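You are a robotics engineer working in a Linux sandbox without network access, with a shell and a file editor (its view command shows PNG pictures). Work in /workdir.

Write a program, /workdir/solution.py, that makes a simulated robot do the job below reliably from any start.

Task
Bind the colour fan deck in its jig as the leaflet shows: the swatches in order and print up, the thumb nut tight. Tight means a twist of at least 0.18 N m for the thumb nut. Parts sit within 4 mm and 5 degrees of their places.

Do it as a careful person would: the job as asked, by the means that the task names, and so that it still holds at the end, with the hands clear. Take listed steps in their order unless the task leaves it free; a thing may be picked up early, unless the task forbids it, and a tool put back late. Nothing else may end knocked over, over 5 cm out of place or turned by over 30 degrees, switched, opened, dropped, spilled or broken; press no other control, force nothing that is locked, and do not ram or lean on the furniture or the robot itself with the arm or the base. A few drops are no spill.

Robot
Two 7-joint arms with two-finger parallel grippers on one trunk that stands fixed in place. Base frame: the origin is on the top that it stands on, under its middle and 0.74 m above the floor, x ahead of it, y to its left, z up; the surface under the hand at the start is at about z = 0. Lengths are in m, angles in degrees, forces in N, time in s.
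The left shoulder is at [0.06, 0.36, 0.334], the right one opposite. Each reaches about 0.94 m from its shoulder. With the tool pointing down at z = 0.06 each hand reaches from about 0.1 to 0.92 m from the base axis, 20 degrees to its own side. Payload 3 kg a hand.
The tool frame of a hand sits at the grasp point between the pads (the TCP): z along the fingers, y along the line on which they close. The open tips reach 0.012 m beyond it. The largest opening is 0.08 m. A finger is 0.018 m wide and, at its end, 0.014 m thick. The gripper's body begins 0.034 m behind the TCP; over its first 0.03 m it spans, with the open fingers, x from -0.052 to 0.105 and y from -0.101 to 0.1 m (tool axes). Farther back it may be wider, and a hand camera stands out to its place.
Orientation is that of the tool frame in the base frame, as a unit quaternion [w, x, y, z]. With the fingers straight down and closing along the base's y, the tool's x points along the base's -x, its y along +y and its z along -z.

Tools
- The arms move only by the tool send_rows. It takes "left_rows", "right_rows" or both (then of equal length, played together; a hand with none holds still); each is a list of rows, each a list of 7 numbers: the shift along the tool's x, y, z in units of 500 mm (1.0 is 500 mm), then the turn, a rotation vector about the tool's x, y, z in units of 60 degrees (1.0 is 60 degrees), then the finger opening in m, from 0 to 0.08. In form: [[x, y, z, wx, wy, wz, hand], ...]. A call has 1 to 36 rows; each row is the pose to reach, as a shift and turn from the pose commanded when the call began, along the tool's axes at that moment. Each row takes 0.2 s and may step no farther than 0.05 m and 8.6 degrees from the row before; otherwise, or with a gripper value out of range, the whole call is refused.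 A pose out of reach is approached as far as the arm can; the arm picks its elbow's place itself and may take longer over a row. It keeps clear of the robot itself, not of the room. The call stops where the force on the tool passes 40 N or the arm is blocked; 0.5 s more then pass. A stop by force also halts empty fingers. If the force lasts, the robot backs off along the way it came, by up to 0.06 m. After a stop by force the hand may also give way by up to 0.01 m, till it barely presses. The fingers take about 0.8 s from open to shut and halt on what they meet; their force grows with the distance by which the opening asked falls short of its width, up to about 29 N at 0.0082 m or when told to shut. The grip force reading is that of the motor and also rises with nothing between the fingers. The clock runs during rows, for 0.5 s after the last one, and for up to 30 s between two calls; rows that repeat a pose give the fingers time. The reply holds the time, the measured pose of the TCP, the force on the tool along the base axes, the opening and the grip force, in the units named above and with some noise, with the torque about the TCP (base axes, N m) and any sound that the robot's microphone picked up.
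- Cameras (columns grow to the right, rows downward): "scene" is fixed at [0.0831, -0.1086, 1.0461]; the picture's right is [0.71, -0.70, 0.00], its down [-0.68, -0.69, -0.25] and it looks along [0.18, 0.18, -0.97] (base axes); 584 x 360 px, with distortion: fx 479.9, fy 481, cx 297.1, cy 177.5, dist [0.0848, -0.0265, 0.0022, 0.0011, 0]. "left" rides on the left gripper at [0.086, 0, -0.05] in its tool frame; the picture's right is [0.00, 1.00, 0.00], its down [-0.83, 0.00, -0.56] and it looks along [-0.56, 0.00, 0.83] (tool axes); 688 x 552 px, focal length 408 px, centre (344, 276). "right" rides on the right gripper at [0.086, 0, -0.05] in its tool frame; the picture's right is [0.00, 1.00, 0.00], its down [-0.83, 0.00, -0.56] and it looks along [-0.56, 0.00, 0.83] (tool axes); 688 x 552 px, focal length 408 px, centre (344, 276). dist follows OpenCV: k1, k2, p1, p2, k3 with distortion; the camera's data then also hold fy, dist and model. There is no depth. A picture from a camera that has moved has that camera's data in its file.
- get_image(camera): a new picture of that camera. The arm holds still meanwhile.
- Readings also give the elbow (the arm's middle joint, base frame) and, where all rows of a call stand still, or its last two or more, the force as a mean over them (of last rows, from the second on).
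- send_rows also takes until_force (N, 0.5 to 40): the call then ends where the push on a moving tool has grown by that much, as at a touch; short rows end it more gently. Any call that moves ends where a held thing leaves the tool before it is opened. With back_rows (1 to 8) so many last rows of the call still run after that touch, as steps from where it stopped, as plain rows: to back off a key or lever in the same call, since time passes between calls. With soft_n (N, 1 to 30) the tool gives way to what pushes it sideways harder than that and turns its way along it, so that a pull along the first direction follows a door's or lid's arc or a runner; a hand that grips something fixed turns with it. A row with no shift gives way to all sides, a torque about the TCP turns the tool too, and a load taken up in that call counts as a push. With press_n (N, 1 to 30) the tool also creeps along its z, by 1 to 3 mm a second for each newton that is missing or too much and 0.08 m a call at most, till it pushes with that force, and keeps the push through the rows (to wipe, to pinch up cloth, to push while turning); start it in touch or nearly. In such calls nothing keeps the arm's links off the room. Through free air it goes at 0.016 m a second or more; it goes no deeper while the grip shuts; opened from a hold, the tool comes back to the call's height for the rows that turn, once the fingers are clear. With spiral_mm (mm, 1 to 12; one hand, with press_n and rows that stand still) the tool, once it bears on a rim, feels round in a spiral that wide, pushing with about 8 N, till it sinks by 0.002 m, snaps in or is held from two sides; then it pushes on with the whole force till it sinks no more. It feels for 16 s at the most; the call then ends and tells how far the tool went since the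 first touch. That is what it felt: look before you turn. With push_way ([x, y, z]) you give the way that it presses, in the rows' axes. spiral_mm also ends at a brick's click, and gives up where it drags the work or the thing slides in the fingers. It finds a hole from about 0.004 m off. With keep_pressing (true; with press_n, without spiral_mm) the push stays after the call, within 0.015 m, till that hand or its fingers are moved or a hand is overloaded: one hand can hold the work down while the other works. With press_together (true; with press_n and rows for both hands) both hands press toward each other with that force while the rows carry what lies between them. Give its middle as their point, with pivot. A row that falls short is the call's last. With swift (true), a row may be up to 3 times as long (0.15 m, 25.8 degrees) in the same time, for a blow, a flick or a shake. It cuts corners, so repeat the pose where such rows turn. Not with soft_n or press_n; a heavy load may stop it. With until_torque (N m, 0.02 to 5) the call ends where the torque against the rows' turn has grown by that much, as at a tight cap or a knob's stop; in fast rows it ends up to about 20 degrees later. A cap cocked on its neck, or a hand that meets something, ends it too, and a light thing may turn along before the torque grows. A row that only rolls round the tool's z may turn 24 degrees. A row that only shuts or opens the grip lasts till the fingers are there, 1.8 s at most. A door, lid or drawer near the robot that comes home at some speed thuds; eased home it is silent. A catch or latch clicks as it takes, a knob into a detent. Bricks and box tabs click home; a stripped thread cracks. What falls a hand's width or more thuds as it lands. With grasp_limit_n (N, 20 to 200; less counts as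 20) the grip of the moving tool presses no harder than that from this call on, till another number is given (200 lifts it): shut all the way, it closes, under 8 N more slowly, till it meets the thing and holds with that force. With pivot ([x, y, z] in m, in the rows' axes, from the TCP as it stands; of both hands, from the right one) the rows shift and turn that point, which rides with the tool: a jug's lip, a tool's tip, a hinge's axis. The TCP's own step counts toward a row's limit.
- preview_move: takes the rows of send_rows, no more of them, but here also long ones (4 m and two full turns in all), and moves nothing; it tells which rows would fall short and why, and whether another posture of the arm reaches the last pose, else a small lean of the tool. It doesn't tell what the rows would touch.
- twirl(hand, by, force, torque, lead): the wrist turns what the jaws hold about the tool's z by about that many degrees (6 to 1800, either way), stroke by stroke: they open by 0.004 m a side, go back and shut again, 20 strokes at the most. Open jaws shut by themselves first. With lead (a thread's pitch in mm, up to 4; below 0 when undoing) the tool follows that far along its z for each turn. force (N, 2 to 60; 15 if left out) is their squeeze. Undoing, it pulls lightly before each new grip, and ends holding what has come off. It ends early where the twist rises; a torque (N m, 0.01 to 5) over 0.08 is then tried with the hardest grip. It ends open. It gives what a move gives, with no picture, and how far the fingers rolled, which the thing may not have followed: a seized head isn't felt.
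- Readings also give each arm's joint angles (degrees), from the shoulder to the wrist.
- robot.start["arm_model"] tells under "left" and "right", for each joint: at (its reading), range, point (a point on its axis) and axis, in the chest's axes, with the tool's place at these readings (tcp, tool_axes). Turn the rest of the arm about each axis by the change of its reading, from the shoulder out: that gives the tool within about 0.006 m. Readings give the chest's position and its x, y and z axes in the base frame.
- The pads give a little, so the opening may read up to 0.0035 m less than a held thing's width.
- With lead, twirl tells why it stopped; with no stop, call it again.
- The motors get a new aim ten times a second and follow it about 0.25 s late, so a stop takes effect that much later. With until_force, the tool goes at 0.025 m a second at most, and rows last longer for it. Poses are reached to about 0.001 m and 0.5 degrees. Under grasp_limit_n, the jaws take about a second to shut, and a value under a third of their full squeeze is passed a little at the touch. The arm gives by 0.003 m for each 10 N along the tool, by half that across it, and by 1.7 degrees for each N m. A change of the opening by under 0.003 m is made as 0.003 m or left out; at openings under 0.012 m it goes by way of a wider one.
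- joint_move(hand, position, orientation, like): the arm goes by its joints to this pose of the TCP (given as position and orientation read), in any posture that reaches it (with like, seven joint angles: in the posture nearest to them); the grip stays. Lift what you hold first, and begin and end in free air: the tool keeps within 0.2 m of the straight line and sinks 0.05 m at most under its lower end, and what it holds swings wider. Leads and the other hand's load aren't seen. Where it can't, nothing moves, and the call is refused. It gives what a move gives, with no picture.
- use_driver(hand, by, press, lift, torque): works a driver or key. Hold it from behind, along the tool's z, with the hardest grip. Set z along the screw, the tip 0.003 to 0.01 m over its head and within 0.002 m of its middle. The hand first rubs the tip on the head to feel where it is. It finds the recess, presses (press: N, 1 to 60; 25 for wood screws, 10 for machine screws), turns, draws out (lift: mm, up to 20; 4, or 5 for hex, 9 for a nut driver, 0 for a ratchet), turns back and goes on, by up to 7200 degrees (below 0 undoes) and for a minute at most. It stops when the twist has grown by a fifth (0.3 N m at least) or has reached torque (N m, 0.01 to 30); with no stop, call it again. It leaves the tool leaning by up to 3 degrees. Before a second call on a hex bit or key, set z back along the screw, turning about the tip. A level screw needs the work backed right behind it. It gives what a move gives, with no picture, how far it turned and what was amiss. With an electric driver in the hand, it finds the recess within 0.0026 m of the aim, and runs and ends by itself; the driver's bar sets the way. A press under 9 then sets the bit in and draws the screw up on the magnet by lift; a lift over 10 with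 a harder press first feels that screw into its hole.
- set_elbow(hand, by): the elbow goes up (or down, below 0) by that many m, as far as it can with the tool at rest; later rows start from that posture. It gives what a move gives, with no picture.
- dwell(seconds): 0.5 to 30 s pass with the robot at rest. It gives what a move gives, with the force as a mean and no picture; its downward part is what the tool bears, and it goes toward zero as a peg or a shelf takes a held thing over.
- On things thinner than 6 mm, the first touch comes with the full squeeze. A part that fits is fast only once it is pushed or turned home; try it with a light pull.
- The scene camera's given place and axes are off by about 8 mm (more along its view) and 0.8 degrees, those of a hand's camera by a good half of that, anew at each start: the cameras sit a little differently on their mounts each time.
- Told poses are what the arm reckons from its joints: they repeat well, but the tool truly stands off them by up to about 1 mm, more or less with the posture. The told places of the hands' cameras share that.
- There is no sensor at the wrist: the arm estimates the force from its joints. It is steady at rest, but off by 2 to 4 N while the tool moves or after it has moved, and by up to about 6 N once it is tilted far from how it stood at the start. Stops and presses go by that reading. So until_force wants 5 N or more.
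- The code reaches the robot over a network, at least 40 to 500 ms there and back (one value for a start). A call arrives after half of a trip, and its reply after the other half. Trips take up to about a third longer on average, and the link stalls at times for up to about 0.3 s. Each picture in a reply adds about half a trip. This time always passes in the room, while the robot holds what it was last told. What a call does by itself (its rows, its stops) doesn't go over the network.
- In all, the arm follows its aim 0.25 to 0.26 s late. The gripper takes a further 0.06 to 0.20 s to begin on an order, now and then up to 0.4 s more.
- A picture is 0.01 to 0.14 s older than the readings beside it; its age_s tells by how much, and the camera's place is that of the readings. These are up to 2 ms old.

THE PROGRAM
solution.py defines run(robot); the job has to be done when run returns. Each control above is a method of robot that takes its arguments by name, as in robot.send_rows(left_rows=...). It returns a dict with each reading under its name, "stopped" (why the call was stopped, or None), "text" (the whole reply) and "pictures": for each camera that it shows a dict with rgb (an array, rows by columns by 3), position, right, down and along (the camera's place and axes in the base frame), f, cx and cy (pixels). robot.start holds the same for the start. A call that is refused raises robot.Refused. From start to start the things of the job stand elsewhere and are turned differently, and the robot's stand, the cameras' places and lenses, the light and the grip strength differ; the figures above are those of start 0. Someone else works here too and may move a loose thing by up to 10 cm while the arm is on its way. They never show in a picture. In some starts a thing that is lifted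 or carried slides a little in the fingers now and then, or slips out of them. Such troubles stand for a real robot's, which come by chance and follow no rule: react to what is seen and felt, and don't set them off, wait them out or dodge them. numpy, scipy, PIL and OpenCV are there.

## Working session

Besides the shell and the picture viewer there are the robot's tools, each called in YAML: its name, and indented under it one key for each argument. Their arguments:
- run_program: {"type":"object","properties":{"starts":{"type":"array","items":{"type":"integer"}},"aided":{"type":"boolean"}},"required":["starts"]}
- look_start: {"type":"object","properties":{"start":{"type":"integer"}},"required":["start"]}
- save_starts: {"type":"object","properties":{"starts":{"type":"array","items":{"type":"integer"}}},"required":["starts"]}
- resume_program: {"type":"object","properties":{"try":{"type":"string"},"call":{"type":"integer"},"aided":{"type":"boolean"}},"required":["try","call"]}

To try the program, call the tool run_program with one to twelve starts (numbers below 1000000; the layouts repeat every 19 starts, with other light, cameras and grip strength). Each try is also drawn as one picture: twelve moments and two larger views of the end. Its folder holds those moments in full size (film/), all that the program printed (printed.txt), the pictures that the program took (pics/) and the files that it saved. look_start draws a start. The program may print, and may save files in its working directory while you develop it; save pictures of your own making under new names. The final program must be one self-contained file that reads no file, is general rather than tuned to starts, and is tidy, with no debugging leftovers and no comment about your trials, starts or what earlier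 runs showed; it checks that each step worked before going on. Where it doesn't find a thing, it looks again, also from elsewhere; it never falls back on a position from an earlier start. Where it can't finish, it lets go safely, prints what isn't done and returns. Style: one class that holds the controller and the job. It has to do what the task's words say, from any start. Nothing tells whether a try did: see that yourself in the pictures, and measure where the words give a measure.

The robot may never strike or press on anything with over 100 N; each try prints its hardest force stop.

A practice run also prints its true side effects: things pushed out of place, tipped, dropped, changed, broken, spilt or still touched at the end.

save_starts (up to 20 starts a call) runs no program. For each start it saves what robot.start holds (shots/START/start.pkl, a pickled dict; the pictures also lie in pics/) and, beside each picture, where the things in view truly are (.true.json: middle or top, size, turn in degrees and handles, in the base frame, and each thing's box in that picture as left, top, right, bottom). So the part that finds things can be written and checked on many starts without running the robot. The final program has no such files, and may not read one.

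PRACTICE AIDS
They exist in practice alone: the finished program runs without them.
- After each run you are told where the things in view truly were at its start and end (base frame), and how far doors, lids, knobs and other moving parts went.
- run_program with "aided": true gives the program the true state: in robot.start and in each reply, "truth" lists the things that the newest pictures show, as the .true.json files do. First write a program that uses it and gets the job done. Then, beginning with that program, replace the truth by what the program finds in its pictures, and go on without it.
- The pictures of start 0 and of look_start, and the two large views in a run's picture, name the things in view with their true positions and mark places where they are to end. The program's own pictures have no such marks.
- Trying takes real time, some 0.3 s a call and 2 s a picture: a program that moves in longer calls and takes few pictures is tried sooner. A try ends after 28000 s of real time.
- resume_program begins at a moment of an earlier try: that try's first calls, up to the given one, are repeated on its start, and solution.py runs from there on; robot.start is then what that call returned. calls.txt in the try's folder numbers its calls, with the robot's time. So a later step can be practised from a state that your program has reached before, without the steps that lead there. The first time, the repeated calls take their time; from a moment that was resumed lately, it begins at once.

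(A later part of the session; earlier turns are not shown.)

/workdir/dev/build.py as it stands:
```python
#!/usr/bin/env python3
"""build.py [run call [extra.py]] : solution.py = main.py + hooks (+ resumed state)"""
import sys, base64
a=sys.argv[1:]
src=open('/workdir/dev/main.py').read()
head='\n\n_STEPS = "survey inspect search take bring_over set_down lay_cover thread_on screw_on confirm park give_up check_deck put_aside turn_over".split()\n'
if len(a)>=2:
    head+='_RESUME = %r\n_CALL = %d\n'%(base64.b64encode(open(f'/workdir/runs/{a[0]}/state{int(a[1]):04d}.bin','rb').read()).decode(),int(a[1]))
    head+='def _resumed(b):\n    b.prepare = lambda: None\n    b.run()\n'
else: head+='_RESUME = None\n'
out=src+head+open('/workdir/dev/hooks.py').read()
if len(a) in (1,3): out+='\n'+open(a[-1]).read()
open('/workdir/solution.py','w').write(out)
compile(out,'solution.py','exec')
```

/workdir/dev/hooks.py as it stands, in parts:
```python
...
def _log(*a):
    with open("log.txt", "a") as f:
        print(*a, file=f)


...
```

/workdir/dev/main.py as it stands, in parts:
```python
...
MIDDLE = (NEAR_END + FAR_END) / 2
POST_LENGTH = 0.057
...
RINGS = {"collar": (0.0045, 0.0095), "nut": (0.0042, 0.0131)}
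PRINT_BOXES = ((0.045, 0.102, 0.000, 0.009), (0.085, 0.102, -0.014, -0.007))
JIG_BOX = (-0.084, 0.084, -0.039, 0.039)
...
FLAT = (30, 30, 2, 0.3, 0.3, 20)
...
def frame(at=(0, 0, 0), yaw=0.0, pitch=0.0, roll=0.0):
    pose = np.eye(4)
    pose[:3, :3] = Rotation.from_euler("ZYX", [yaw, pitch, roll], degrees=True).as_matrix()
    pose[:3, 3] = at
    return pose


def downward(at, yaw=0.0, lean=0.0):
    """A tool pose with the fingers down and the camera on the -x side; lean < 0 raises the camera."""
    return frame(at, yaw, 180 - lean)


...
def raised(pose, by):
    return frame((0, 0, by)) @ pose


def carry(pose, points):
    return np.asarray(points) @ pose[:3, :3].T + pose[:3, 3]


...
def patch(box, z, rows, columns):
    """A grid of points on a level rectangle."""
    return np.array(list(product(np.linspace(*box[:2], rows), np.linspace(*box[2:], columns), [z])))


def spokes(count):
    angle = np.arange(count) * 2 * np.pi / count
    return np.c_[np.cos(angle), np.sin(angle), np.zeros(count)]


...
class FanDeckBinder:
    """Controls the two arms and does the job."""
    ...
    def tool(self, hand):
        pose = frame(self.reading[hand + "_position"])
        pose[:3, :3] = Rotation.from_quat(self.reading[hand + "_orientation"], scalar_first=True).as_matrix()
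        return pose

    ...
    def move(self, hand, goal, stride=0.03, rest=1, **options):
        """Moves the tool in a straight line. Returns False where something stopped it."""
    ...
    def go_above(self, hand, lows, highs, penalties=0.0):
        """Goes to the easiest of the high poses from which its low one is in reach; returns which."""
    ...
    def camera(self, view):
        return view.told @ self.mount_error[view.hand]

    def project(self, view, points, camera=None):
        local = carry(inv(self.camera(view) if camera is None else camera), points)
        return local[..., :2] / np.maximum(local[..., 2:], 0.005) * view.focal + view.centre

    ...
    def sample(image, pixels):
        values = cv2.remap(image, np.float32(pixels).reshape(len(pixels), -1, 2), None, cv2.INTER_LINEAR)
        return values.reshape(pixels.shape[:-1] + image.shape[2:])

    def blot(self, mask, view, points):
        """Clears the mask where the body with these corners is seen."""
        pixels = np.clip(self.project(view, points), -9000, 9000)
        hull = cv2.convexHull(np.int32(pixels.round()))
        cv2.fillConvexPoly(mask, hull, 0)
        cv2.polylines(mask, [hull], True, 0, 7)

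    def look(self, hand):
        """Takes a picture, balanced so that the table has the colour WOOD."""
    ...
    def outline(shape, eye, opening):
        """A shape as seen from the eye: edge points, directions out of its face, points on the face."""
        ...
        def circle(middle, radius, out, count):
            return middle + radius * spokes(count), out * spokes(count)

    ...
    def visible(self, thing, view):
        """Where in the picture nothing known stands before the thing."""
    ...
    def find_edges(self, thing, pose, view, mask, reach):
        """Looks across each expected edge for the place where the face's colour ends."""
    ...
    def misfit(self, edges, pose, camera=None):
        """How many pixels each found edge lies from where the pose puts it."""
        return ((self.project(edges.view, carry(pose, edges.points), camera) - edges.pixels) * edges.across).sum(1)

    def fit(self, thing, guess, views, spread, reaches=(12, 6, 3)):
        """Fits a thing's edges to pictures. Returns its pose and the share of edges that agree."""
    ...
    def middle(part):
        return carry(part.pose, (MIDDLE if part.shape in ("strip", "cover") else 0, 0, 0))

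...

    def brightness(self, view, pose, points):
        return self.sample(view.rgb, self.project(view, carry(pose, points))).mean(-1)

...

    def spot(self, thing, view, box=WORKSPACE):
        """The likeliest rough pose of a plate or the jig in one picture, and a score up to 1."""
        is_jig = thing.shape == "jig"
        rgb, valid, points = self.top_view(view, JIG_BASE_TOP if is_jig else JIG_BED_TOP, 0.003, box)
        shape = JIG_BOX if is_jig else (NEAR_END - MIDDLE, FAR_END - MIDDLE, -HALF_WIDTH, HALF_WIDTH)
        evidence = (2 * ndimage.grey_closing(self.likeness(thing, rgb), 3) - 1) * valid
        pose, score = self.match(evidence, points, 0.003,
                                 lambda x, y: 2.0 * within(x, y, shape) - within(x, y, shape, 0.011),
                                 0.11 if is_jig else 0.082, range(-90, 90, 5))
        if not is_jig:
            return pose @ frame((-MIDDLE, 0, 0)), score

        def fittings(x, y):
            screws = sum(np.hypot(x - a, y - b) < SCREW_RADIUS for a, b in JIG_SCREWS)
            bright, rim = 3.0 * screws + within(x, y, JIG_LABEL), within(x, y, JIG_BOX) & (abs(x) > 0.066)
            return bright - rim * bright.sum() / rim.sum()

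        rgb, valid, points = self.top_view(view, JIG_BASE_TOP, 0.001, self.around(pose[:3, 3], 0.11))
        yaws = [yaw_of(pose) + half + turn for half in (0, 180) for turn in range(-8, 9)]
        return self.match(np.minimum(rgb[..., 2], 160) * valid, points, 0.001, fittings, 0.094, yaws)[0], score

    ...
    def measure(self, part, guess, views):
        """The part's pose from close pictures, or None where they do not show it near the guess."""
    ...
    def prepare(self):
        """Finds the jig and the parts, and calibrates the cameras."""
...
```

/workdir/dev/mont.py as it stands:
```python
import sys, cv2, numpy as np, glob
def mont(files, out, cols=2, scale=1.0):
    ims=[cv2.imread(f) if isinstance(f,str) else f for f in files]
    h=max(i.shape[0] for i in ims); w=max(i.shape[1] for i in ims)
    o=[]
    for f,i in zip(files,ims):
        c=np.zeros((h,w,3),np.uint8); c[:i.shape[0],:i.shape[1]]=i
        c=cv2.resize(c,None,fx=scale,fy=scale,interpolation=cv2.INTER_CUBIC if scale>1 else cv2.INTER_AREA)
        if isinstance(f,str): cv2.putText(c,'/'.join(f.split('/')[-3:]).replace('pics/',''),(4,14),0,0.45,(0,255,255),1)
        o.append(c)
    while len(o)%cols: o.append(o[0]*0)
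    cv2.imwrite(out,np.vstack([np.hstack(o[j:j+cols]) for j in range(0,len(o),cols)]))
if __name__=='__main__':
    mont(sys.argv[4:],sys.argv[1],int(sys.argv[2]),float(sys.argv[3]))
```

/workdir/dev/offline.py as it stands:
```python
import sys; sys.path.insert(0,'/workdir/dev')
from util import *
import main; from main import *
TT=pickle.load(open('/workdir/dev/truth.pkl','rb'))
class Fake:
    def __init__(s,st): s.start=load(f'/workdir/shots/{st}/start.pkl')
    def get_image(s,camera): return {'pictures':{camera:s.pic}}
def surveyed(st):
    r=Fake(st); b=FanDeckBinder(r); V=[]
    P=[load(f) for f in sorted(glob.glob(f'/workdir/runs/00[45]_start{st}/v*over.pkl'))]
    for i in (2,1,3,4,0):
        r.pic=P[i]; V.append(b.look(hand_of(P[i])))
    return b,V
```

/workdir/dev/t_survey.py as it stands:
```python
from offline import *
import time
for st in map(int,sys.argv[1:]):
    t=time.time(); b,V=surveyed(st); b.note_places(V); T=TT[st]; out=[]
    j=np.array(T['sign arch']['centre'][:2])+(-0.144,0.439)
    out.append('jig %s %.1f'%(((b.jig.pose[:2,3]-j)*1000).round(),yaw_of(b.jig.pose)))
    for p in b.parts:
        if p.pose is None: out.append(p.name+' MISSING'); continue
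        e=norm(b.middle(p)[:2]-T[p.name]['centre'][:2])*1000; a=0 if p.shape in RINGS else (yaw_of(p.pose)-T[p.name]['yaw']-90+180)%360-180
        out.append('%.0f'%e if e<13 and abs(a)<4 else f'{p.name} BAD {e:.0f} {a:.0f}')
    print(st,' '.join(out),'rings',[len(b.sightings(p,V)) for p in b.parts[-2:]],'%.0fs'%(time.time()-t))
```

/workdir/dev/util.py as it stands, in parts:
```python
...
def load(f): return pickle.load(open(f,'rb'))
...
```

run_program:
  starts: [0]
  aided: true

```text
start 0: the program ran to its end; ended at 295 s after 209 calls; force stops 0; side effects: none; picture: runs/009_start0/film.png
truly, at the start (base frame, m): back cover middle [0.391, 0.036, 0.044], turned -124.0 degrees; purple swatch middle [0.363, 0.155, 0.016], turned -89.0 degrees; blue swatch middle [0.297, -0.227, 0.016], turned -84.0 degrees; teal swatch middle [0.202, 0.227, 0.016], turned 91.0 degrees; green swatch middle [0.456, -0.209, 0.016], turned -84.0 degrees; yellow swatch middle [0.205, 0.077, 0.016], turned -89.0 degrees; orange swatch middle [0.362, 0.23, 0.016], turned -89.0 degrees; red swatch middle [0.305, -0.301, 0.016], turned 96.0 degrees; pink swatch middle [0.203, 0.152, 0.016], turned -89.0 degrees; front cover middle [0.448, -0.135, 0.016], turned -84.0 degrees; spacer collar middle [0.332, 0.31, 0.005], turned -29.0 degrees; thumb nut middle [0.464, -0.284, 0.012], turned 96.0 degrees; leaflet middle [0.638, -0.011, 0.133], turned -91.0 degrees; ribbed drying board middle [0.283, 0.153, 0.007], turned -89.0 degrees; ribbed drying board middle [0.376, -0.218, 0.007], turned -84.0 degrees
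truly, at the end (base frame, m): back cover middle [0.391, 0.036, 0.044], turned -124.0 degrees; purple swatch middle [0.363, 0.155, 0.016], turned -89.0 degrees; blue swatch middle [0.297, -0.227, 0.016], turned -84.0 degrees; teal swatch middle [0.202, 0.227, 0.016], turned 91.0 degrees; green swatch middle [0.456, -0.209, 0.016], turned -84.0 degrees; yellow swatch middle [0.205, 0.077, 0.016], turned -89.0 degrees; orange swatch middle [0.362, 0.23, 0.016], turned -89.0 degrees; red swatch middle [0.305, -0.301, 0.016], turned 96.0 degrees; pink swatch middle [0.203, 0.152, 0.016], turned -89.0 degrees; front cover middle [0.448, -0.135, 0.016], turned -84.0 degrees; spacer collar middle [0.332, 0.31, 0.005], turned -29.0 degrees; thumb nut middle [0.464, -0.284, 0.012], turned 96.0 degrees; leaflet middle [0.638, -0.011, 0.133], turned -91.0 degrees; ribbed drying board middle [0.283, 0.153, 0.007], turned -89.0 degrees; ribbed drying board middle [0.376, -0.218, 0.007], turned -84.0 degrees; orange tester pot middle [0.404, -0.391, 0.026], turned -120.0 degrees
back cover: the back cover is not between the fingers
back cover: the back cover is not between the fingers
back cover: the back cover is not between the fingers
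back cover: the back cover is not between the fingers
back cover: the back cover is not between the fingers
back cover: the right arm cannot go there: it found no way there; nothing moved
back cover: the back cover is not between the fingers
back cover: the back cover is not between the fingers
Stopped: the back cover could not be fitted. Not done: back cover, purple swatch, blue swatch, teal swatch, green swatch, yellow swatch, orange swatch, red swatch, pink swatch, front cover, spacer collar, thumb nut
```

```bash
cd /workdir; grep -n -E "calibrated|==|END|SETBACK" runs/009_start0/log.txt | head -20; awk '/== install/{f=1} f' runs/009_start0/log.txt | head -48 | cut -c1-220
```

```text
91:  calibrated left [-0.6 -1.5 -2.4 | -0.7 0.2 -0.5]
106:  calibrated right [1.2 -1.4 -2.7 | -0.0 0.0 -0.4]
156:== install back cover call 53 clock 77.4 real 72 cpu 22
189:SETBACK in take the back cover is not between the fingers
224:SETBACK in take the back cover is not between the fingers
264:SETBACK in take the back cover is not between the fingers
305:SETBACK in take the back cover is not between the fingers
347:SETBACK in take the back cover is not between the fingers
375:SETBACK in park the right arm cannot go there: it found no way there; nothing moved
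413:SETBACK in take the back cover is not between the fingers
453:SETBACK in take the back cover is not between the fingers
454:SETBACK in install the back cover could not be fitted
455:END calls 209 clock 294.6 real 217 cpu 30
== install back cover call 53 clock 77.4 real 72 cpu 22
 - inspect back cover call 53
 - park left call 53
   #54 89s joint r  at [385.8  48.  172.9] F [0.5, 0.0, -0.9] op 0.0799 g 0  
   #55 90s send_ r  at [385.8  48.2 172.7] F [0.3, 0.2, -0.9] op 0.0799 g 0  
   #56 look right
 - park left call 56
   #57 92s joint r  at [385.4  35.9 173.2] F [0.0, -0.5, -0.2] op 0.0799 g 0  
   #58 93s send_ r  at [385.4  35.9 173.3] F [0.2, -0.5, -0.4] op 0.0799 g 0  
   #59 look right
  fit back cover v[56, 59] [352.2 65.7 23.5 | -33.4 3.9 6.2] share 0.80 moved 6.0 mm 7.5 deg vs truth [  0.8   3.9 -25.7]
  fit back cover v[56, 59] [352.2 65.7 23.4 | -33.4 3.8 6.6] share 0.79 moved 6.0 mm 6.9 deg vs truth [  0.8   3.9 -25.7]
  fit back cover v[56, 59] [352.2 65.7 23.6 | -33.4 3.9 5.8] share 0.81 moved 6.1 mm 18.2 deg vs truth [  0.8   3.9 -25.7]
  fit back cover v[56, 59] [352.2 65.7 23.5 | -33.4 3.9 6.2] share 0.79 moved 4.7 mm 10.2 deg vs truth [  0.8   3.9 -25.7]
  fit back cover v[56, 59] [352.2 65.7 23.4 | -33.4 3.8 6.2] share 0.80 moved 15.4 mm 17.1 deg vs truth [  0.8   3.9 -25.7]
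 - take back cover call 59
  grasp right [0.0 0.0 50.0 | -0.0 0.0 180.0] slot None
 - park left call 59
   #60 96s joint r  at [432.    7.5 161.6] F [0.0, 0.4, 0.4] op 0.0799 g 0  
   #62 98s send_ r  at [431.9   7.6 161.6] F [-0.1, 0.6, 0.6] op 0.0295 g 0  
   #63 look right
  fit back cover v[63] [431.7 13.1 16.3 | 146.8 -3.4 -6.3] share 0.92 moved 0.9 mm 0.8 deg vs truth [  1.1   3.3 -26.9]
   #64 101s send_ r {'until_force': 8} at [431.1   6.4  95.6] F [0.0, -1.0, -0.6] op 0.0295 g 0  
   #65 look right
  fit back cover v[65] [431.1 12.8 16.6 | 146.7 -3.3 -7.4] share 0.89 moved 0.8 mm 1.0 deg vs truth [  0.5   3.1 -26.7]
  fit back cover v[63, 65] [431.7 12.7 15.8 | 146.7 -3.2 -6.9] share 0.84 moved 0.6 mm 0.6 deg vs truth [  1.1   3.  -27.5]
   #66 102s send_ r  at [430.5   5.6  89.9] F [0.4, -0.1, -0.5] op 0.0295 g 0  
   #67 104s send_ r  at [431.    6.   89.1] F [0.5, -0.1, -1.0] op 0.0295 g 0  
   #68 105s send_ r {'until_force': 8} at [430.7   6.3  64.9] F [0.0, 1.5, 0.4] op 0.0295 g 0  
   #69 look right
  fit back cover v[69] [430.5 12.9 16.7 | 146.7 -3.0 -7.6] share 0.89 moved 1.5 mm 0.7 deg vs truth [ -0.    3.3 -26.7]
  fit back cover v[63, 65, 69] [431.7 12.6 15.7 | 146.8 -3.7 -7.3] share 0.79 moved 0.2 mm 0.6 deg vs truth [  1.1   2.8 -27.2]
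   #70 107s send_ r  at [430.6   6.3  64.9] F [-0.2, 1.4, 0.6] op 0.0000 g 23  
SETBACK in take the back cover is not between the fingers
 - search back cover call 70
 - park left call 70
   #71 109s send_ r  at [430.5   6.2 113.8] F [1.0, -0.6, -0.5] op 0.0000 g 22  
   #72 111s joint r  at [397.4  42.7 300.5] F [-0.1, -0.9, 0.7] op 0.0000 g 23  
   #73 112s send_ r  at [397.6  42.6 301.1] F [-0.6, -0.9, 0.8] op 0.0799 g 0  
   #74 look right
  fit back cover v[74] [352.5 68.0 18.6 | -33.9 0.0 0.0] share 0.94 moved 1.4 mm 1.1 deg vs truth [  0.9   5.5 -27.4]
 - inspect back cover call 74
 - park left call 74
   #75 115s joint r  at [383.2  47.3 172.5] F [-0.8, 1.3, 0.3] op 0.0799 g 0  
   #76 116s send_ r  at [383.3  47.3 172.6] F [-0.8, 1.4, 0.2] op 0.0799 g 0  
   #77 look right
 - park left call 77
   #78 118s joint r  at [382.9  35.2 172.5] F [1.3, 0.1, 0.1] op 0.0799 g 0  
```

```bash
cd /workdir; cat > dev/v.sh <<'EOF'
#!/bin/bash
# v.sh run cols scale n1 n2 ... : montage of logged views
d=/workdir/runs/$1; c=$2; s=$3; shift 3; f=""
for n in "$@"; do f="$f $d/v$(printf %04d $n).png"; done
python3 /workdir/dev/mont.py /tmp/a.png $c $s $f
EOF
chmod +x dev/v.sh; dev/v.sh 009_start0 2 1 56 59 63 65
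```

```text
(no output)
```

View /tmp/a.png

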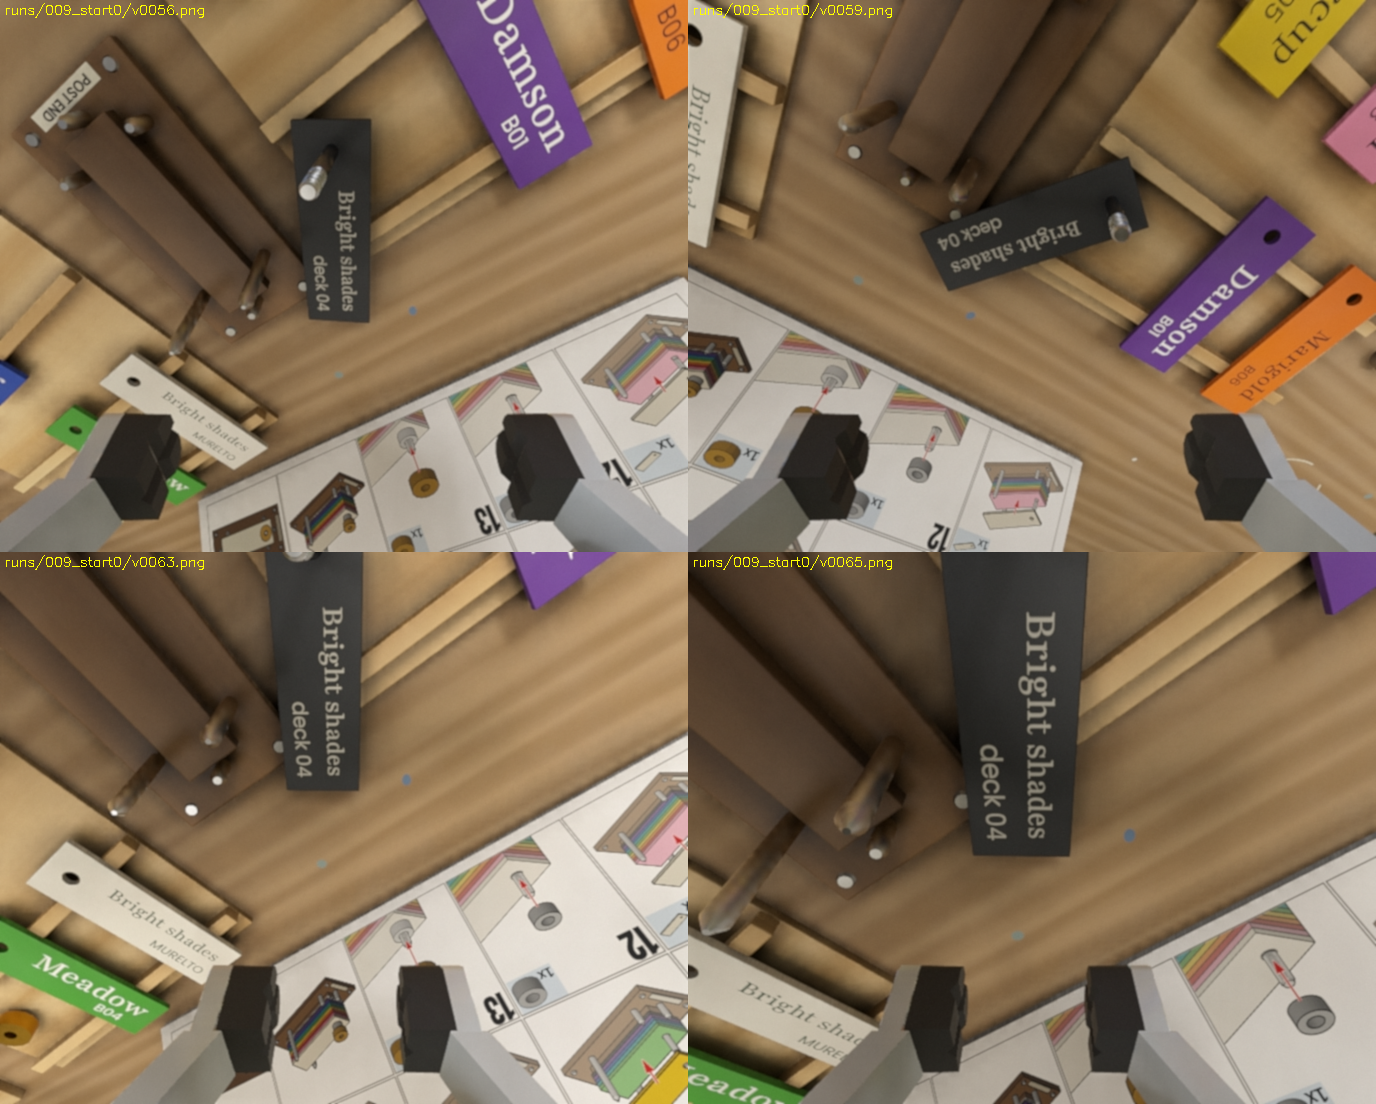

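```bash
cd /workdir; cat > dev/replay.py <<'EOF'
import sys, zlib, pickle, glob; sys.path.insert(0,'/workdir/dev')
import numpy as np, cv2
import main; from main import *
from mont import mont
np.set_printoptions(suppress=True, linewidth=200, precision=3)
def P(pose):
    e = Rotation.from_matrix(pose[:3, :3]).as_euler("ZYX", degrees=True)
    return "[%.1f %.1f %.1f | %.1f %.1f %.1f]" % (*(pose[:3, 3] * 1000), *e)
def get(run, n):
    d,st,T=pickle.load(open(f'/workdir/runs/{run}/v{n:04d}.pkl','rb'))
    b=FanDeckBinder.__new__(FanDeckBinder); b.__dict__.update(pickle.loads(zlib.decompress(st))); b.T=T
    v=SimpleNamespace(**d); v.rgb=np.float32(cv2.imread(f'/workdir/runs/{run}/v{n:04d}.png')[...,::-1])*b.gain[v.hand]
    v.clear=np.float32(np.unpackbits(v.clear)[:v.rgb.shape[0]*v.rgb.shape[1]].reshape(v.rgb.shape[:2]))
    return b,v
def views(run, *ns): return [get(run,n)[1] for n in ns]
def numbers(run): return sorted(int(f[-8:-4]) for f in glob.glob(f'/workdir/runs/{run}/v????.pkl'))
def state(run,n):
    b=FanDeckBinder.__new__(FanDeckBinder); b.__dict__.update(pickle.loads(zlib.decompress(open(f'/workdir/runs/{run}/state{n:04d}.bin','rb').read()))); return b
def draw(b,v,items,scale=2,reach=3,crop=None):
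    im=cv2.resize(np.uint8(np.clip(v.rgb,0,255))[...,::-1],None,fx=scale,fy=scale,interpolation=cv2.INTER_CUBIC).copy(); allp=[]
    for thing,pose in items:
        pts=b.outline(thing.shape,(inv(pose)@b.camera(v))[:3,3],v.opening)[0]
        px=(b.project(v,carry(pose,pts))+.5)*scale-.5; allp.append(px)
        for p in px: cv2.circle(im,tuple(np.int32(p*8)),8,(0,255,0),-1,cv2.LINE_AA,3)
        e=b.find_edges(thing,pose,v,b.visible(thing,v),reach)
        if e is not None:
            for p in (e.pixels+.5)*scale-.5: cv2.circle(im,tuple(np.int32(p*8)),8,(0,0,255),-1,cv2.LINE_AA,3)
    if crop:
        c=np.concatenate(allp).mean(0).astype(int); im=cv2.copyMakeBorder(im,crop,crop,crop,crop,0)[c[1]:c[1]+2*crop,c[0]:c[0]+2*crop]
    return im
EOF
sed -n 1,156p runs/009_start0/log.txt | grep -v "fit " | cut -c1-150 | sed -n 1,75p
```

```text
 - survey call 0
 - park left call 0
   #1 3s joint l  at [362.1 469.9 835.5] F [2.3, 0.2, 0.6] op 0.0799 g 0  
   #2 4s joint r  at [326.7 -79.6 369.6] F [-0.6, 1.1, 0.2] op 0.0799 g 0  
   #3 5s send_ r  at [327.1 -79.7 369.6] F [-0.1, 0.9, 0.5] op 0.0799 g 0  
   #4 look right
 - park left call 4
   #5 7s joint r  at [ 487.  -360.3  369.6] F [0.8, 0.4, 0.0] op 0.0799 g 0  
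   #6 8s send_ r  at [ 487.4 -359.9  369.7] F [0.9, 0.0, -0.2] op 0.0799 g 0  
   #7 look right
 - park left call 7
   #8 10s joint r  at [507.5 -98.9 369.3] F [-0.3, -0.2, -0.8] op 0.0799 g 0  
   #9 11s send_ r  at [ 507.2 -100.3  369.5] F [0.0, -0.1, -0.2] op 0.0799 g 0  
   #10 look right
 - park right call 10
   #11 13s joint r  at [ 363.6 -470.   834.2] F [0.9, 0.5, 1.3] op 0.0799 g 0  
   #12 16s joint l  at [328.7 180.4 370.1] F [-1.9, 0.4, -1.4] op 0.0799 g 0  
   #13 17s send_ l  at [329.  180.7 370.3] F [-1.7, 0.7, -1.5] op 0.0799 g 0  
   #14 look left
 - park right call 14
   #15 19s joint l  at [508.8 160.3 369.7] F [-1.6, 2.4, -0.3] op 0.0799 g 0  
   #16 20s send_ l  at [508.9 160.2 370.2] F [-1.4, 2.1, -0.8] op 0.0799 g 0  
   #17 look left
 - park right call 17
   #18 22s joint l  at [449.6 519.8 370.2] F [-2.9, 0.6, -1.2] op 0.0799 g 0  
   #19 24s send_ l  at [449.  520.4 370. ] F [-2.1, -0.1, -1.9] op 0.0799 g 0  
   #20 look left
 - park right call 20
   #21 38s joint r  at [ 314.2 -163.7  835. ] F [0.3, 0.7, 0.3] op 0.0799 g 0  
   #22 40s joint l  at [575.2 121.6 254.5] F [-1.2, 0.5, -0.5] op 0.0799 g 0  
   #23 41s joint l  at [ 297.  -276.1  126.9] F [0.4, 1.4, 0.7] op 0.0799 g 0  
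   #26 44s send_ l  at [ 297.4 -226.6  127.2] F [-0.1, -1.6, -1.1] op 0.0799 g 0  
   #27 look left
   #29 50s send_ l  at [ 297.  -226.7  126.8] F [0.5, 0.9, -0.4] op 0.0799 g 0  
   #30 look left
   #32 53s send_ l  at [ 297.1 -176.8  127.5] F [-2.7, -1.0, -0.1] op 0.0799 g 0  
   #33 look left
   #35 54s send_ l  at [ 296.7 -276.1  127.1] F [-0.9, 1.2, -1.3] op 0.0799 g 0  
   #36 look left
  calibrated left [-0.6 -1.5 -2.4 | -0.7 0.2 -0.5]
 - park left call 36
   #37 58s joint l  at [620.5  58.9 505.4] F [-0.3, 3.0, -0.9] op 0.0799 g 0  
   #38 61s joint l  at [362.2 468.9 834.7] F [-0.1, 0.7, -1.0] op 0.0799 g 0  
   #39 62s joint r  at [457.7  70.4 516.3] F [1.5, 0.6, 0.2] op 0.0799 g 0  
   #40 64s joint r  at [361.2 102.6 128.1] F [0.7, -1.2, -0.4] op 0.0799 g 0  
   #43 67s send_ r  at [360.7 152.1 127.7] F [-0.5, 0.0, -0.2] op 0.0799 g 0  
   #44 look right
   #46 72s send_ r  at [361.  151.9 128.5] F [-0.1, 0.4, -0.3] op 0.0799 g 0  
   #47 look right
   #49 76s send_ r  at [361.  201.5 128. ] F [0.7, -0.5, -0.4] op 0.0799 g 0  
   #50 look right
   #52 77s send_ r  at [361.1 102.4 127.7] F [-1.6, 0.0, 1.1] op 0.0799 g 0  
   #53 look right
  calibrated right [1.2 -1.4 -2.7 | -0.0 0.0 -0.4]
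== install back cover call 53 clock 77.4 real 72 cpu 22
```

```bash
cd /workdir/dev; cat > /tmp/t.py <<'EOF'
from replay import *
run='009_start0'
b,_=get(run,56)
ims=[]
for ns,k in (((44,47,50,53),1),):
    V=views(run,*ns); part=b.parts[k]
    pose,share=b.fit(part,part.pose,V,FLAT); print(P(pose),share,b.T[part.name]['centre'],b.middle(SimpleNamespace(pose=pose,shape='strip')))
    for v in V:
        e=b.find_edges(part,pose,v,b.visible(part,v),3); m=b.misfit(e,pose); print(len(m),m.mean(),m.std())
        e=b.find_edges(SimpleNamespace(shape='pads'),v.tool,v,np.ones_like(v.clear),3); print('pads',b.misfit(e,v.tool).round(1))
        ims.append(draw(b,v,[(part,pose),(SimpleNamespace(shape='pads'),v.tool)],1))
mont(ims,'/tmp/a.png',2,1)
EOF
PYTHONPATH=. python3 /tmp/t.py
```

```text
Traceback (most recent call last):
  File "/tmp/t.py", line 1, in <module>
    from replay import *
  File "/workdir/dev/replay.py", line 2, in <module>
    import numpy as np, cv2
ModuleNotFoundError: No module named 'cv2'
```

View /tmp/a.png

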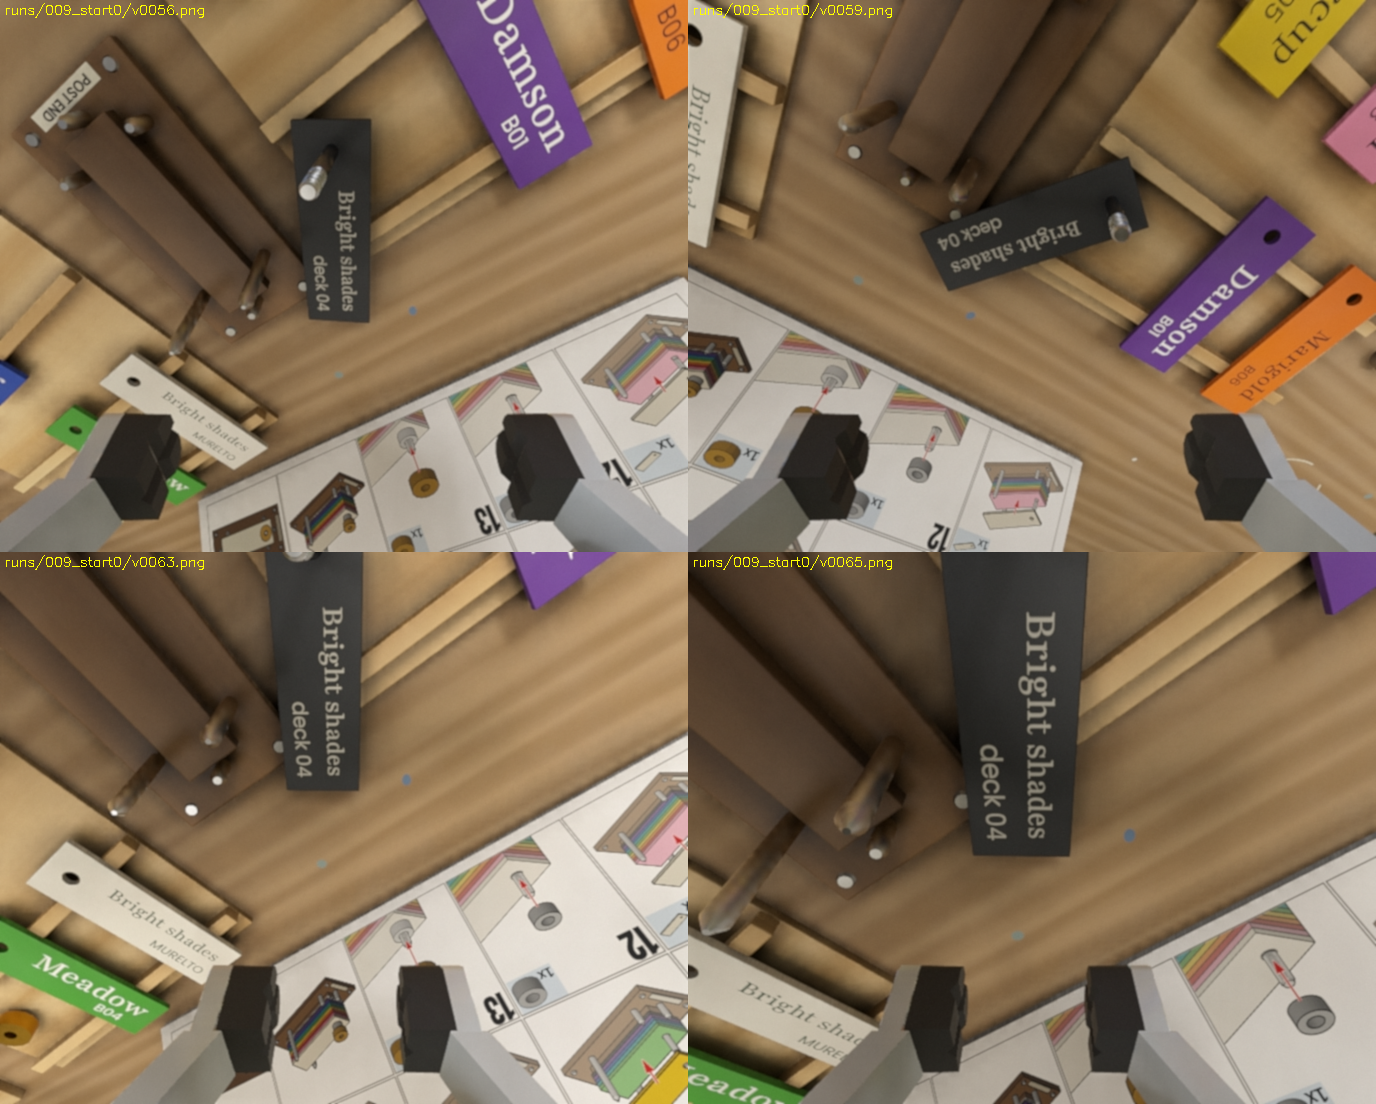

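```bash
cd /workdir/dev; cp /tmp/t.py t.py; python3 t.py
```

```text
[316.3 153.6 20.3 | 1.1 0.1 0.0] 0.9879807692307693 [0.363, 0.155, 0.016] [0.364 0.155 0.02 ]
104 0.3080783925778134 0.4047376924031523
pads [ 0.4 -0.3 -0.5 -0.8  0.1  0.   0.1  0.1  0.1  0.1  0.1  0.1  0.1 -0.  -0.1 -0.1 -0.1 -0.1  0.5  2. ]
104 0.14836271480117638 0.2689614161035714
pads [ 0.6  0.5  0.5  0.3  0.2  0.1  0.   0.   0.   0.   0.   0.  -0.  -0.1 -0.2 -0.2 -0.2 -0.2  0.2  1.2]
104 0.3045785857611926 0.5403351757758946
pads [ 0.4  0.3  0.2  0.1 -0.  -0.1 -0.2 -0.2 -0.2 -0.2 -0.1 -0.1 -0.1 -0.2 -0.3 -0.3 -0.3 -0.3  0.1  0.7]
104 0.0032602807533801234 0.40081389059280575
pads [ 0.5  0.4  0.3  0.1  0.  -0.1 -0.2 -0.2 -0.2 -0.2 -0.  -0.  -0.  -0.1 -0.2 -0.2 -0.2 -0.2  0.1  1. ]
```

View /tmp/a.png

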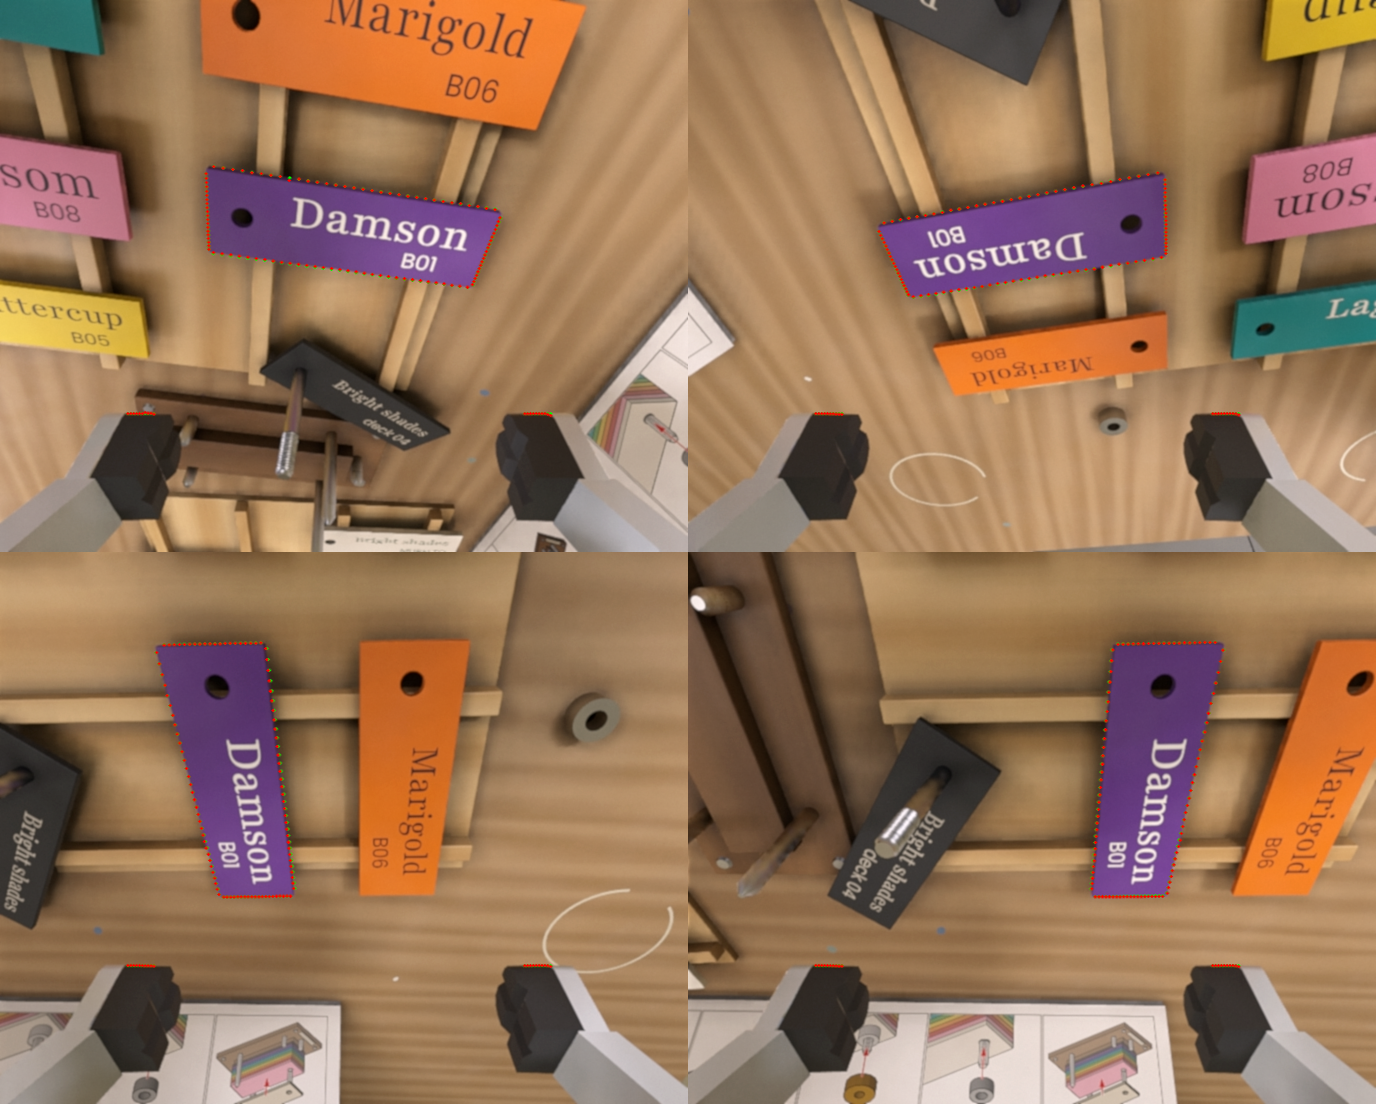

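```bash
cd /workdir/dev; python3 - <<'EOF'
s=open('main.py').read()
a=s.index("    def brightness(self"); b=s.index("    def spot(self")
s=s[:a]+'''    def colours(self, view, pose, points, mask=None):
        """The colours seen at those of a thing's points that are in view."""
        pixels = self.project(view, carry(pose, points))
        return self.sample(view.rgb, pixels)[self.sample(view.clear if mask is None else mask, pixels) > 0.99]

    def lettering(self, view, pose, mask=None):
        """How much the colour varies where a plate in this pose has its lettering."""
        seen = self.colours(view, pose, patch(PRINT_BOX, 0, 40, 24), mask)
        if len(seen) < 200:
            return np.nan
        ground = np.median(seen, 0)
        return np.percentile(norm(seen - ground, axis=1), 90) / (norm(ground) + 1)

    def right_way_round(self, part, pose, views):
        """Of a plate's pose and the one turned end for end, the one with the hole or post in place."""
        trials = (pose, pose @ frame((2 * MIDDLE, 0, 0), 180))

        def evidence(trial, view):
            if part.shape == "cover":
                mask = view.clear.copy()
                for either in trials:
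                    self.blot(mask, view, carry(either, POST_CORNERS))
                return np.nan_to_num(self.lettering(view, trial, mask) - 0.15)
            hole, around = (self.colours(view, trial, spokes(16) * radius) for radius in (0.0022, 0.009))
            if len(around) < 16:
                return 0.0
            face = np.median(around, 0)
            return np.percentile(norm(hole - face, axis=1), 25) - np.percentile(norm(around - face, axis=1), 85)

        return max(trials, key=lambda trial: sum(evidence(trial, view) for view in views))

'''+s[b:]
s=s.replace("PRINT_BOXES = ((0.045, 0.102, 0.000, 0.009), (0.085, 0.102, -0.014, -0.007))","PRINT_BOX = (0.062, 0.102, -0.014, 0.010)\nPOST_CORNERS = tuple(product((-0.005, 0.005), (-0.005, 0.005), (0, POST_LENGTH)))")
open('main.py','w').write(s)
EOF
(python3 t_survey.py 0 1 2 3 4 5 6 7 8 9 > /tmp/s1 &  python3 t_survey.py 10 11 12 13 14 15 16 17 18 > /tmp/s2; wait); cat /tmp/s1 /tmp/s2
```

```text
0 jig [ 2. -0.] -0.1 back cover BAD 4 180 3 6 2 6 2 3 1 3 1 2 5 rings [27, 21] 9s
1 jig [ 3. -3.] -1.4 11 4 4 4 5 2 5 4 5 6 spacer collar BAD 14 0 5 rings [27, 21] 9s
2 jig [-1. -2.] -0.1 back cover BAD 8 180 8 7 7 8 7 8 7 7 8 spacer collar BAD 264 0 7 rings [14, 26] 9s
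3 jig [4. 6.] -0.0 back cover BAD 10 178 4 5 5 5 4 5 5 4 4 4 4 rings [26, 23] 8s
4 jig [-3. -5.] 0.4 4 7 8 6 7 6 7 7 7 7 7 4 rings [22, 21] 9s
5 jig [-2. -0.] 0.0 back cover BAD 4 179 3 4 4 3 6 5 3 5 3 2 2 rings [24, 20] 8s
6 jig [2. 6.] -0.3 6 6 6 7 5 7 8 6 6 5 6 6 rings [31, 25] 9s
7 jig [-5.  4.] 0.1 back cover BAD 7 178 3 6 5 6 5 5 6 2 5 2 6 rings [17, 20] 8s
8 jig [5. 6.] -0.1 3 4 2 2 2 2 4 3 4 2 2 2 rings [24, 30] 9s
9 jig [1. 7.] 0.2 back cover BAD 12 -179 9 5 6 6 7 10 5 6 6 5 4 rings [14, 25] 8s
10 jig [ 0. -2.] -0.2 7 7 2 2 3 1 3 2 2 2 4 4 rings [20, 17] 9s
11 jig [-8. -1.] 0.3 back cover BAD 5 180 1 8 1 8 3 1 8 1 8 2 5 rings [26, 25] 9s
12 jig [-7. -5.] 0.0 12 1 8 9 9 3 1 8 10 9 8 8 rings [29, 23] 9s
13 jig [-2. -7.] -0.2 back cover BAD 4 -179 8 7 10 7 5 7 6 6 8 8 8 rings [16, 23] 9s
14 jig [-5.  2.] -0.4 back cover BAD 8 -180 4 7 3 5 5 3 8 3 5 3 2 rings [23, 29] 9s
15 jig [ 2. -5.] -0.5 7 7 2 6 6 6 8 2 6 7 8 8 rings [19, 27] 9s
16 jig [-1.  3.] -0.0 back cover BAD 6 177 9 1 1 1 8 10 1 1 1 4 1 rings [18, 22] 8s
17 jig [1. 3.] -0.9 back cover BAD 1 -180 5 2 5 2 3 6 3 2 3 4 2 rings [19, 22] 8s
18 jig [2. 3.] 0.1 6 4 3 5 3 5 4 3 3 4 4 3 rings [31, 24] 9s
```

```bash
cd /workdir/dev; cat > t.py <<'EOF'
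from replay import *
run='009_start0'
b,_=get(run,56); part=b.parts[0]
V=views(run,56,59)
pose=b.measure(part,part.pose,V); print(P(pose))
for v in V+views(run,4,10,14,17,74):
    trials=(pose, pose @ frame((2 * MIDDLE, 0, 0), 180))
    mask=v.clear.copy()
    for t in trials: b.blot(mask,v,carry(t,POST_CORNERS))
    print(v.n,[(len(b.colours(v,t,patch(PRINT_BOX,0,40,24),mask)),round(float(b.lettering(v,t,mask)),2)) for t in trials])
EOF
python3 t.py
```

```text
[431.4 13.6 17.1 | 146.6 -3.9 -5.8]
56 [(414, 1.16), (704, 0.55)]
59 [(629, 0.84), (701, 0.72)]
4 [(521, 0.77), (630, 0.44)]
10 [(611, 0.8), (483, 0.41)]
14 [(380, 0.93), (585, 0.65)]
17 [(634, 0.49), (568, 0.78)]
74 [(602, 0.94), (648, 0.44)]
```

```bash
cd /workdir/dev; cat > t.py <<'EOF'
from replay import *
run='009_start0'
b,_=get(run,56); part=b.parts[0]
V=views(run,56,59)
pose=b.measure(part,part.pose,V); print(P(pose)); ims=[]
for v in V:
    trials=(pose, pose @ frame((2 * MIDDLE, 0, 0), 180))
    mask=v.clear.copy()
    for t in trials: b.blot(mask,v,carry(t,POST_CORNERS))
    im=np.uint8(np.clip(v.rgb,0,255))[...,::-1].copy(); im[...,2][mask<.5]=200
    for p in b.project(v,carry(pose,patch(PRINT_BOX,0,5,4))): cv2.circle(im,tuple(np.int32(p)),1,(0,255,0),-1)
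    ims.append(im[:350,150:550])
    c=b.colours(v,pose,patch(PRINT_BOX,0,40,24),mask); print(np.percentile(c.mean(1),[5,25,50,75,90,95]), np.percentile(b.colours(v,trials[1],patch(PRINT_BOX,0,40,24),mask).mean(1),[5,25,50,75,90,95]))
mont(ims,'/tmp/a.png',2,1.5)
EOF
python3 t.py
```

```text
[431.4 13.6 17.1 | 146.6 -3.9 -5.8]
[ 40.598  45.275  48.055  51.962 104.201 121.392] [ 53.764  57.335  83.942 116.998 131.066 137.64 ]
[ 37.088  39.118  40.854  42.568  75.182 103.803] [ 43.53   45.449  66.979 101.725 115.804 120.894]
```

View /tmp/a.png

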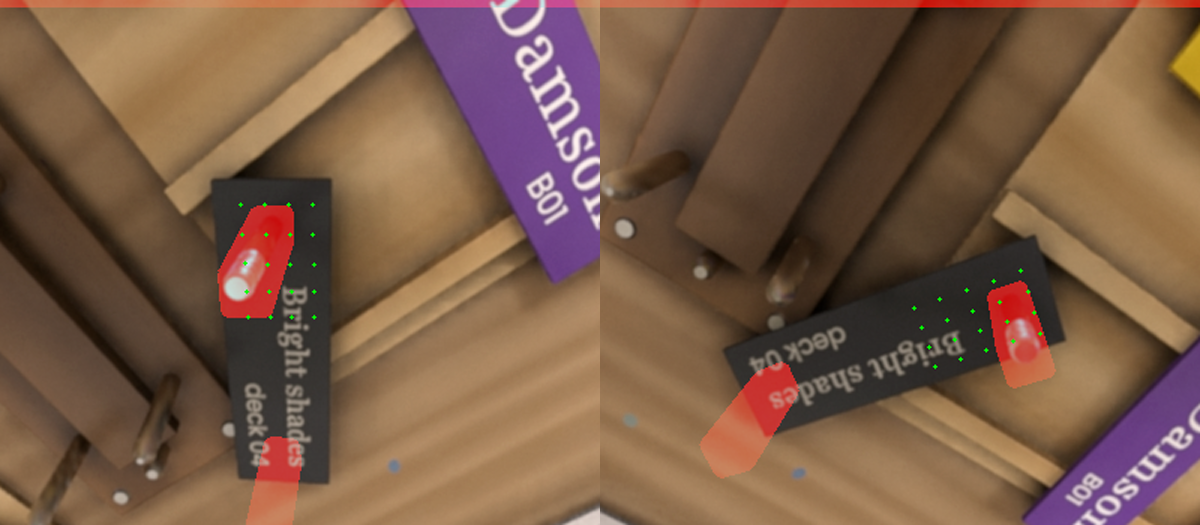

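```bash
cd /workdir/dev; python3 - <<'EOF'
s=open('main.py').read()
s=s.replace("PRINT_BOX = (0.062, 0.102, -0.014, 0.010)","PRINT_BOX = (0.076, 0.101, -0.014, 0.010)")
s=s.replace('''        seen = self.colours(view, pose, patch(PRINT_BOX, 0, 40, 24), mask)
        if len(seen) < 200:
            return np.nan
        ground = np.median(seen, 0)
        return np.percentile(norm(seen - ground, axis=1), 90) / (norm(ground) + 1)
''','''        seen = self.colours(view, pose, patch(PRINT_BOX, 0, 30, 30), mask)
        if len(seen) < 150:
            return np.nan
        dark, light = np.percentile(seen.mean(1), (8, 92))
        return (light - dark) / (light + 1)
''').replace("How much the colour varies where","The contrast where").replace("self.lettering(view, trial, mask) - 0.15","self.lettering(view, trial, mask) - 0.35")
open('main.py','w').write(s)
EOF
(python3 t_survey.py 0 1 2 3 4 5 6 7 8 9 > /tmp/s1 &  python3 t_survey.py 10 11 12 13 14 15 16 17 18 > /tmp/s2; wait); cat /tmp/s1 /tmp/s2 | grep BAD
cat > x_touch.py <<'EOF'
def _run(self):
    self.prepare()
    for hand, k in (("right", 2), ("right", 6), ("left", 6), ("left", 2)):
        part = self.parts[k]
        g = downward((0.084, 0, 0.012))
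        self.go_above(hand, [part.pose @ g], [raised(part.pose @ g, 0.07)])
        self.opening[hand] = 0.0
        self.move(hand, self.aim[hand], rest=3)
        V = [self.look(hand)]
        part.pose = self.fit(part, part.pose, V, FLAT)[0]
        self.move(hand, raised(part.pose @ g, 0.008), 0.01, rest=3)
        V = [self.look(hand)]
        part.pose = self.fit(part, part.pose, V, (5, 5, 5, 1, 1, 3))[0]
        for h in (0.004, 0.003, 0.002, 0.001, 0, -0.001, -0.002, -0.003, -0.004, -0.005):
            self.move(hand, raised(part.pose @ g, h), rest=3)
            _log("TOUCH", hand, k, h, "tip above fitted top %.1f" % ((self.tool(hand)[2, 3] - 0.012 - carry(part.pose, (0.084, 0, 0))[2]) * 1000), "tip z %.1f" % (self.tool(hand)[2, 3] * 1000 - 12), self.reading[hand + "_force"])
            if self.reading[hand + "_force"][2] > 7: break
        self.move(hand, raised(part.pose @ g, 0.07))
FanDeckBinder.run = _run
EOF
./build.py x_touch.py
```

```text
1 jig [ 3. -3.] -1.4 11 4 4 4 5 2 5 4 5 6 spacer collar BAD 14 0 5 rings [27, 21] 10s
2 jig [-1. -2.] -0.1 8 8 7 7 8 7 8 7 7 8 spacer collar BAD 264 0 7 rings [14, 26] 10s
```

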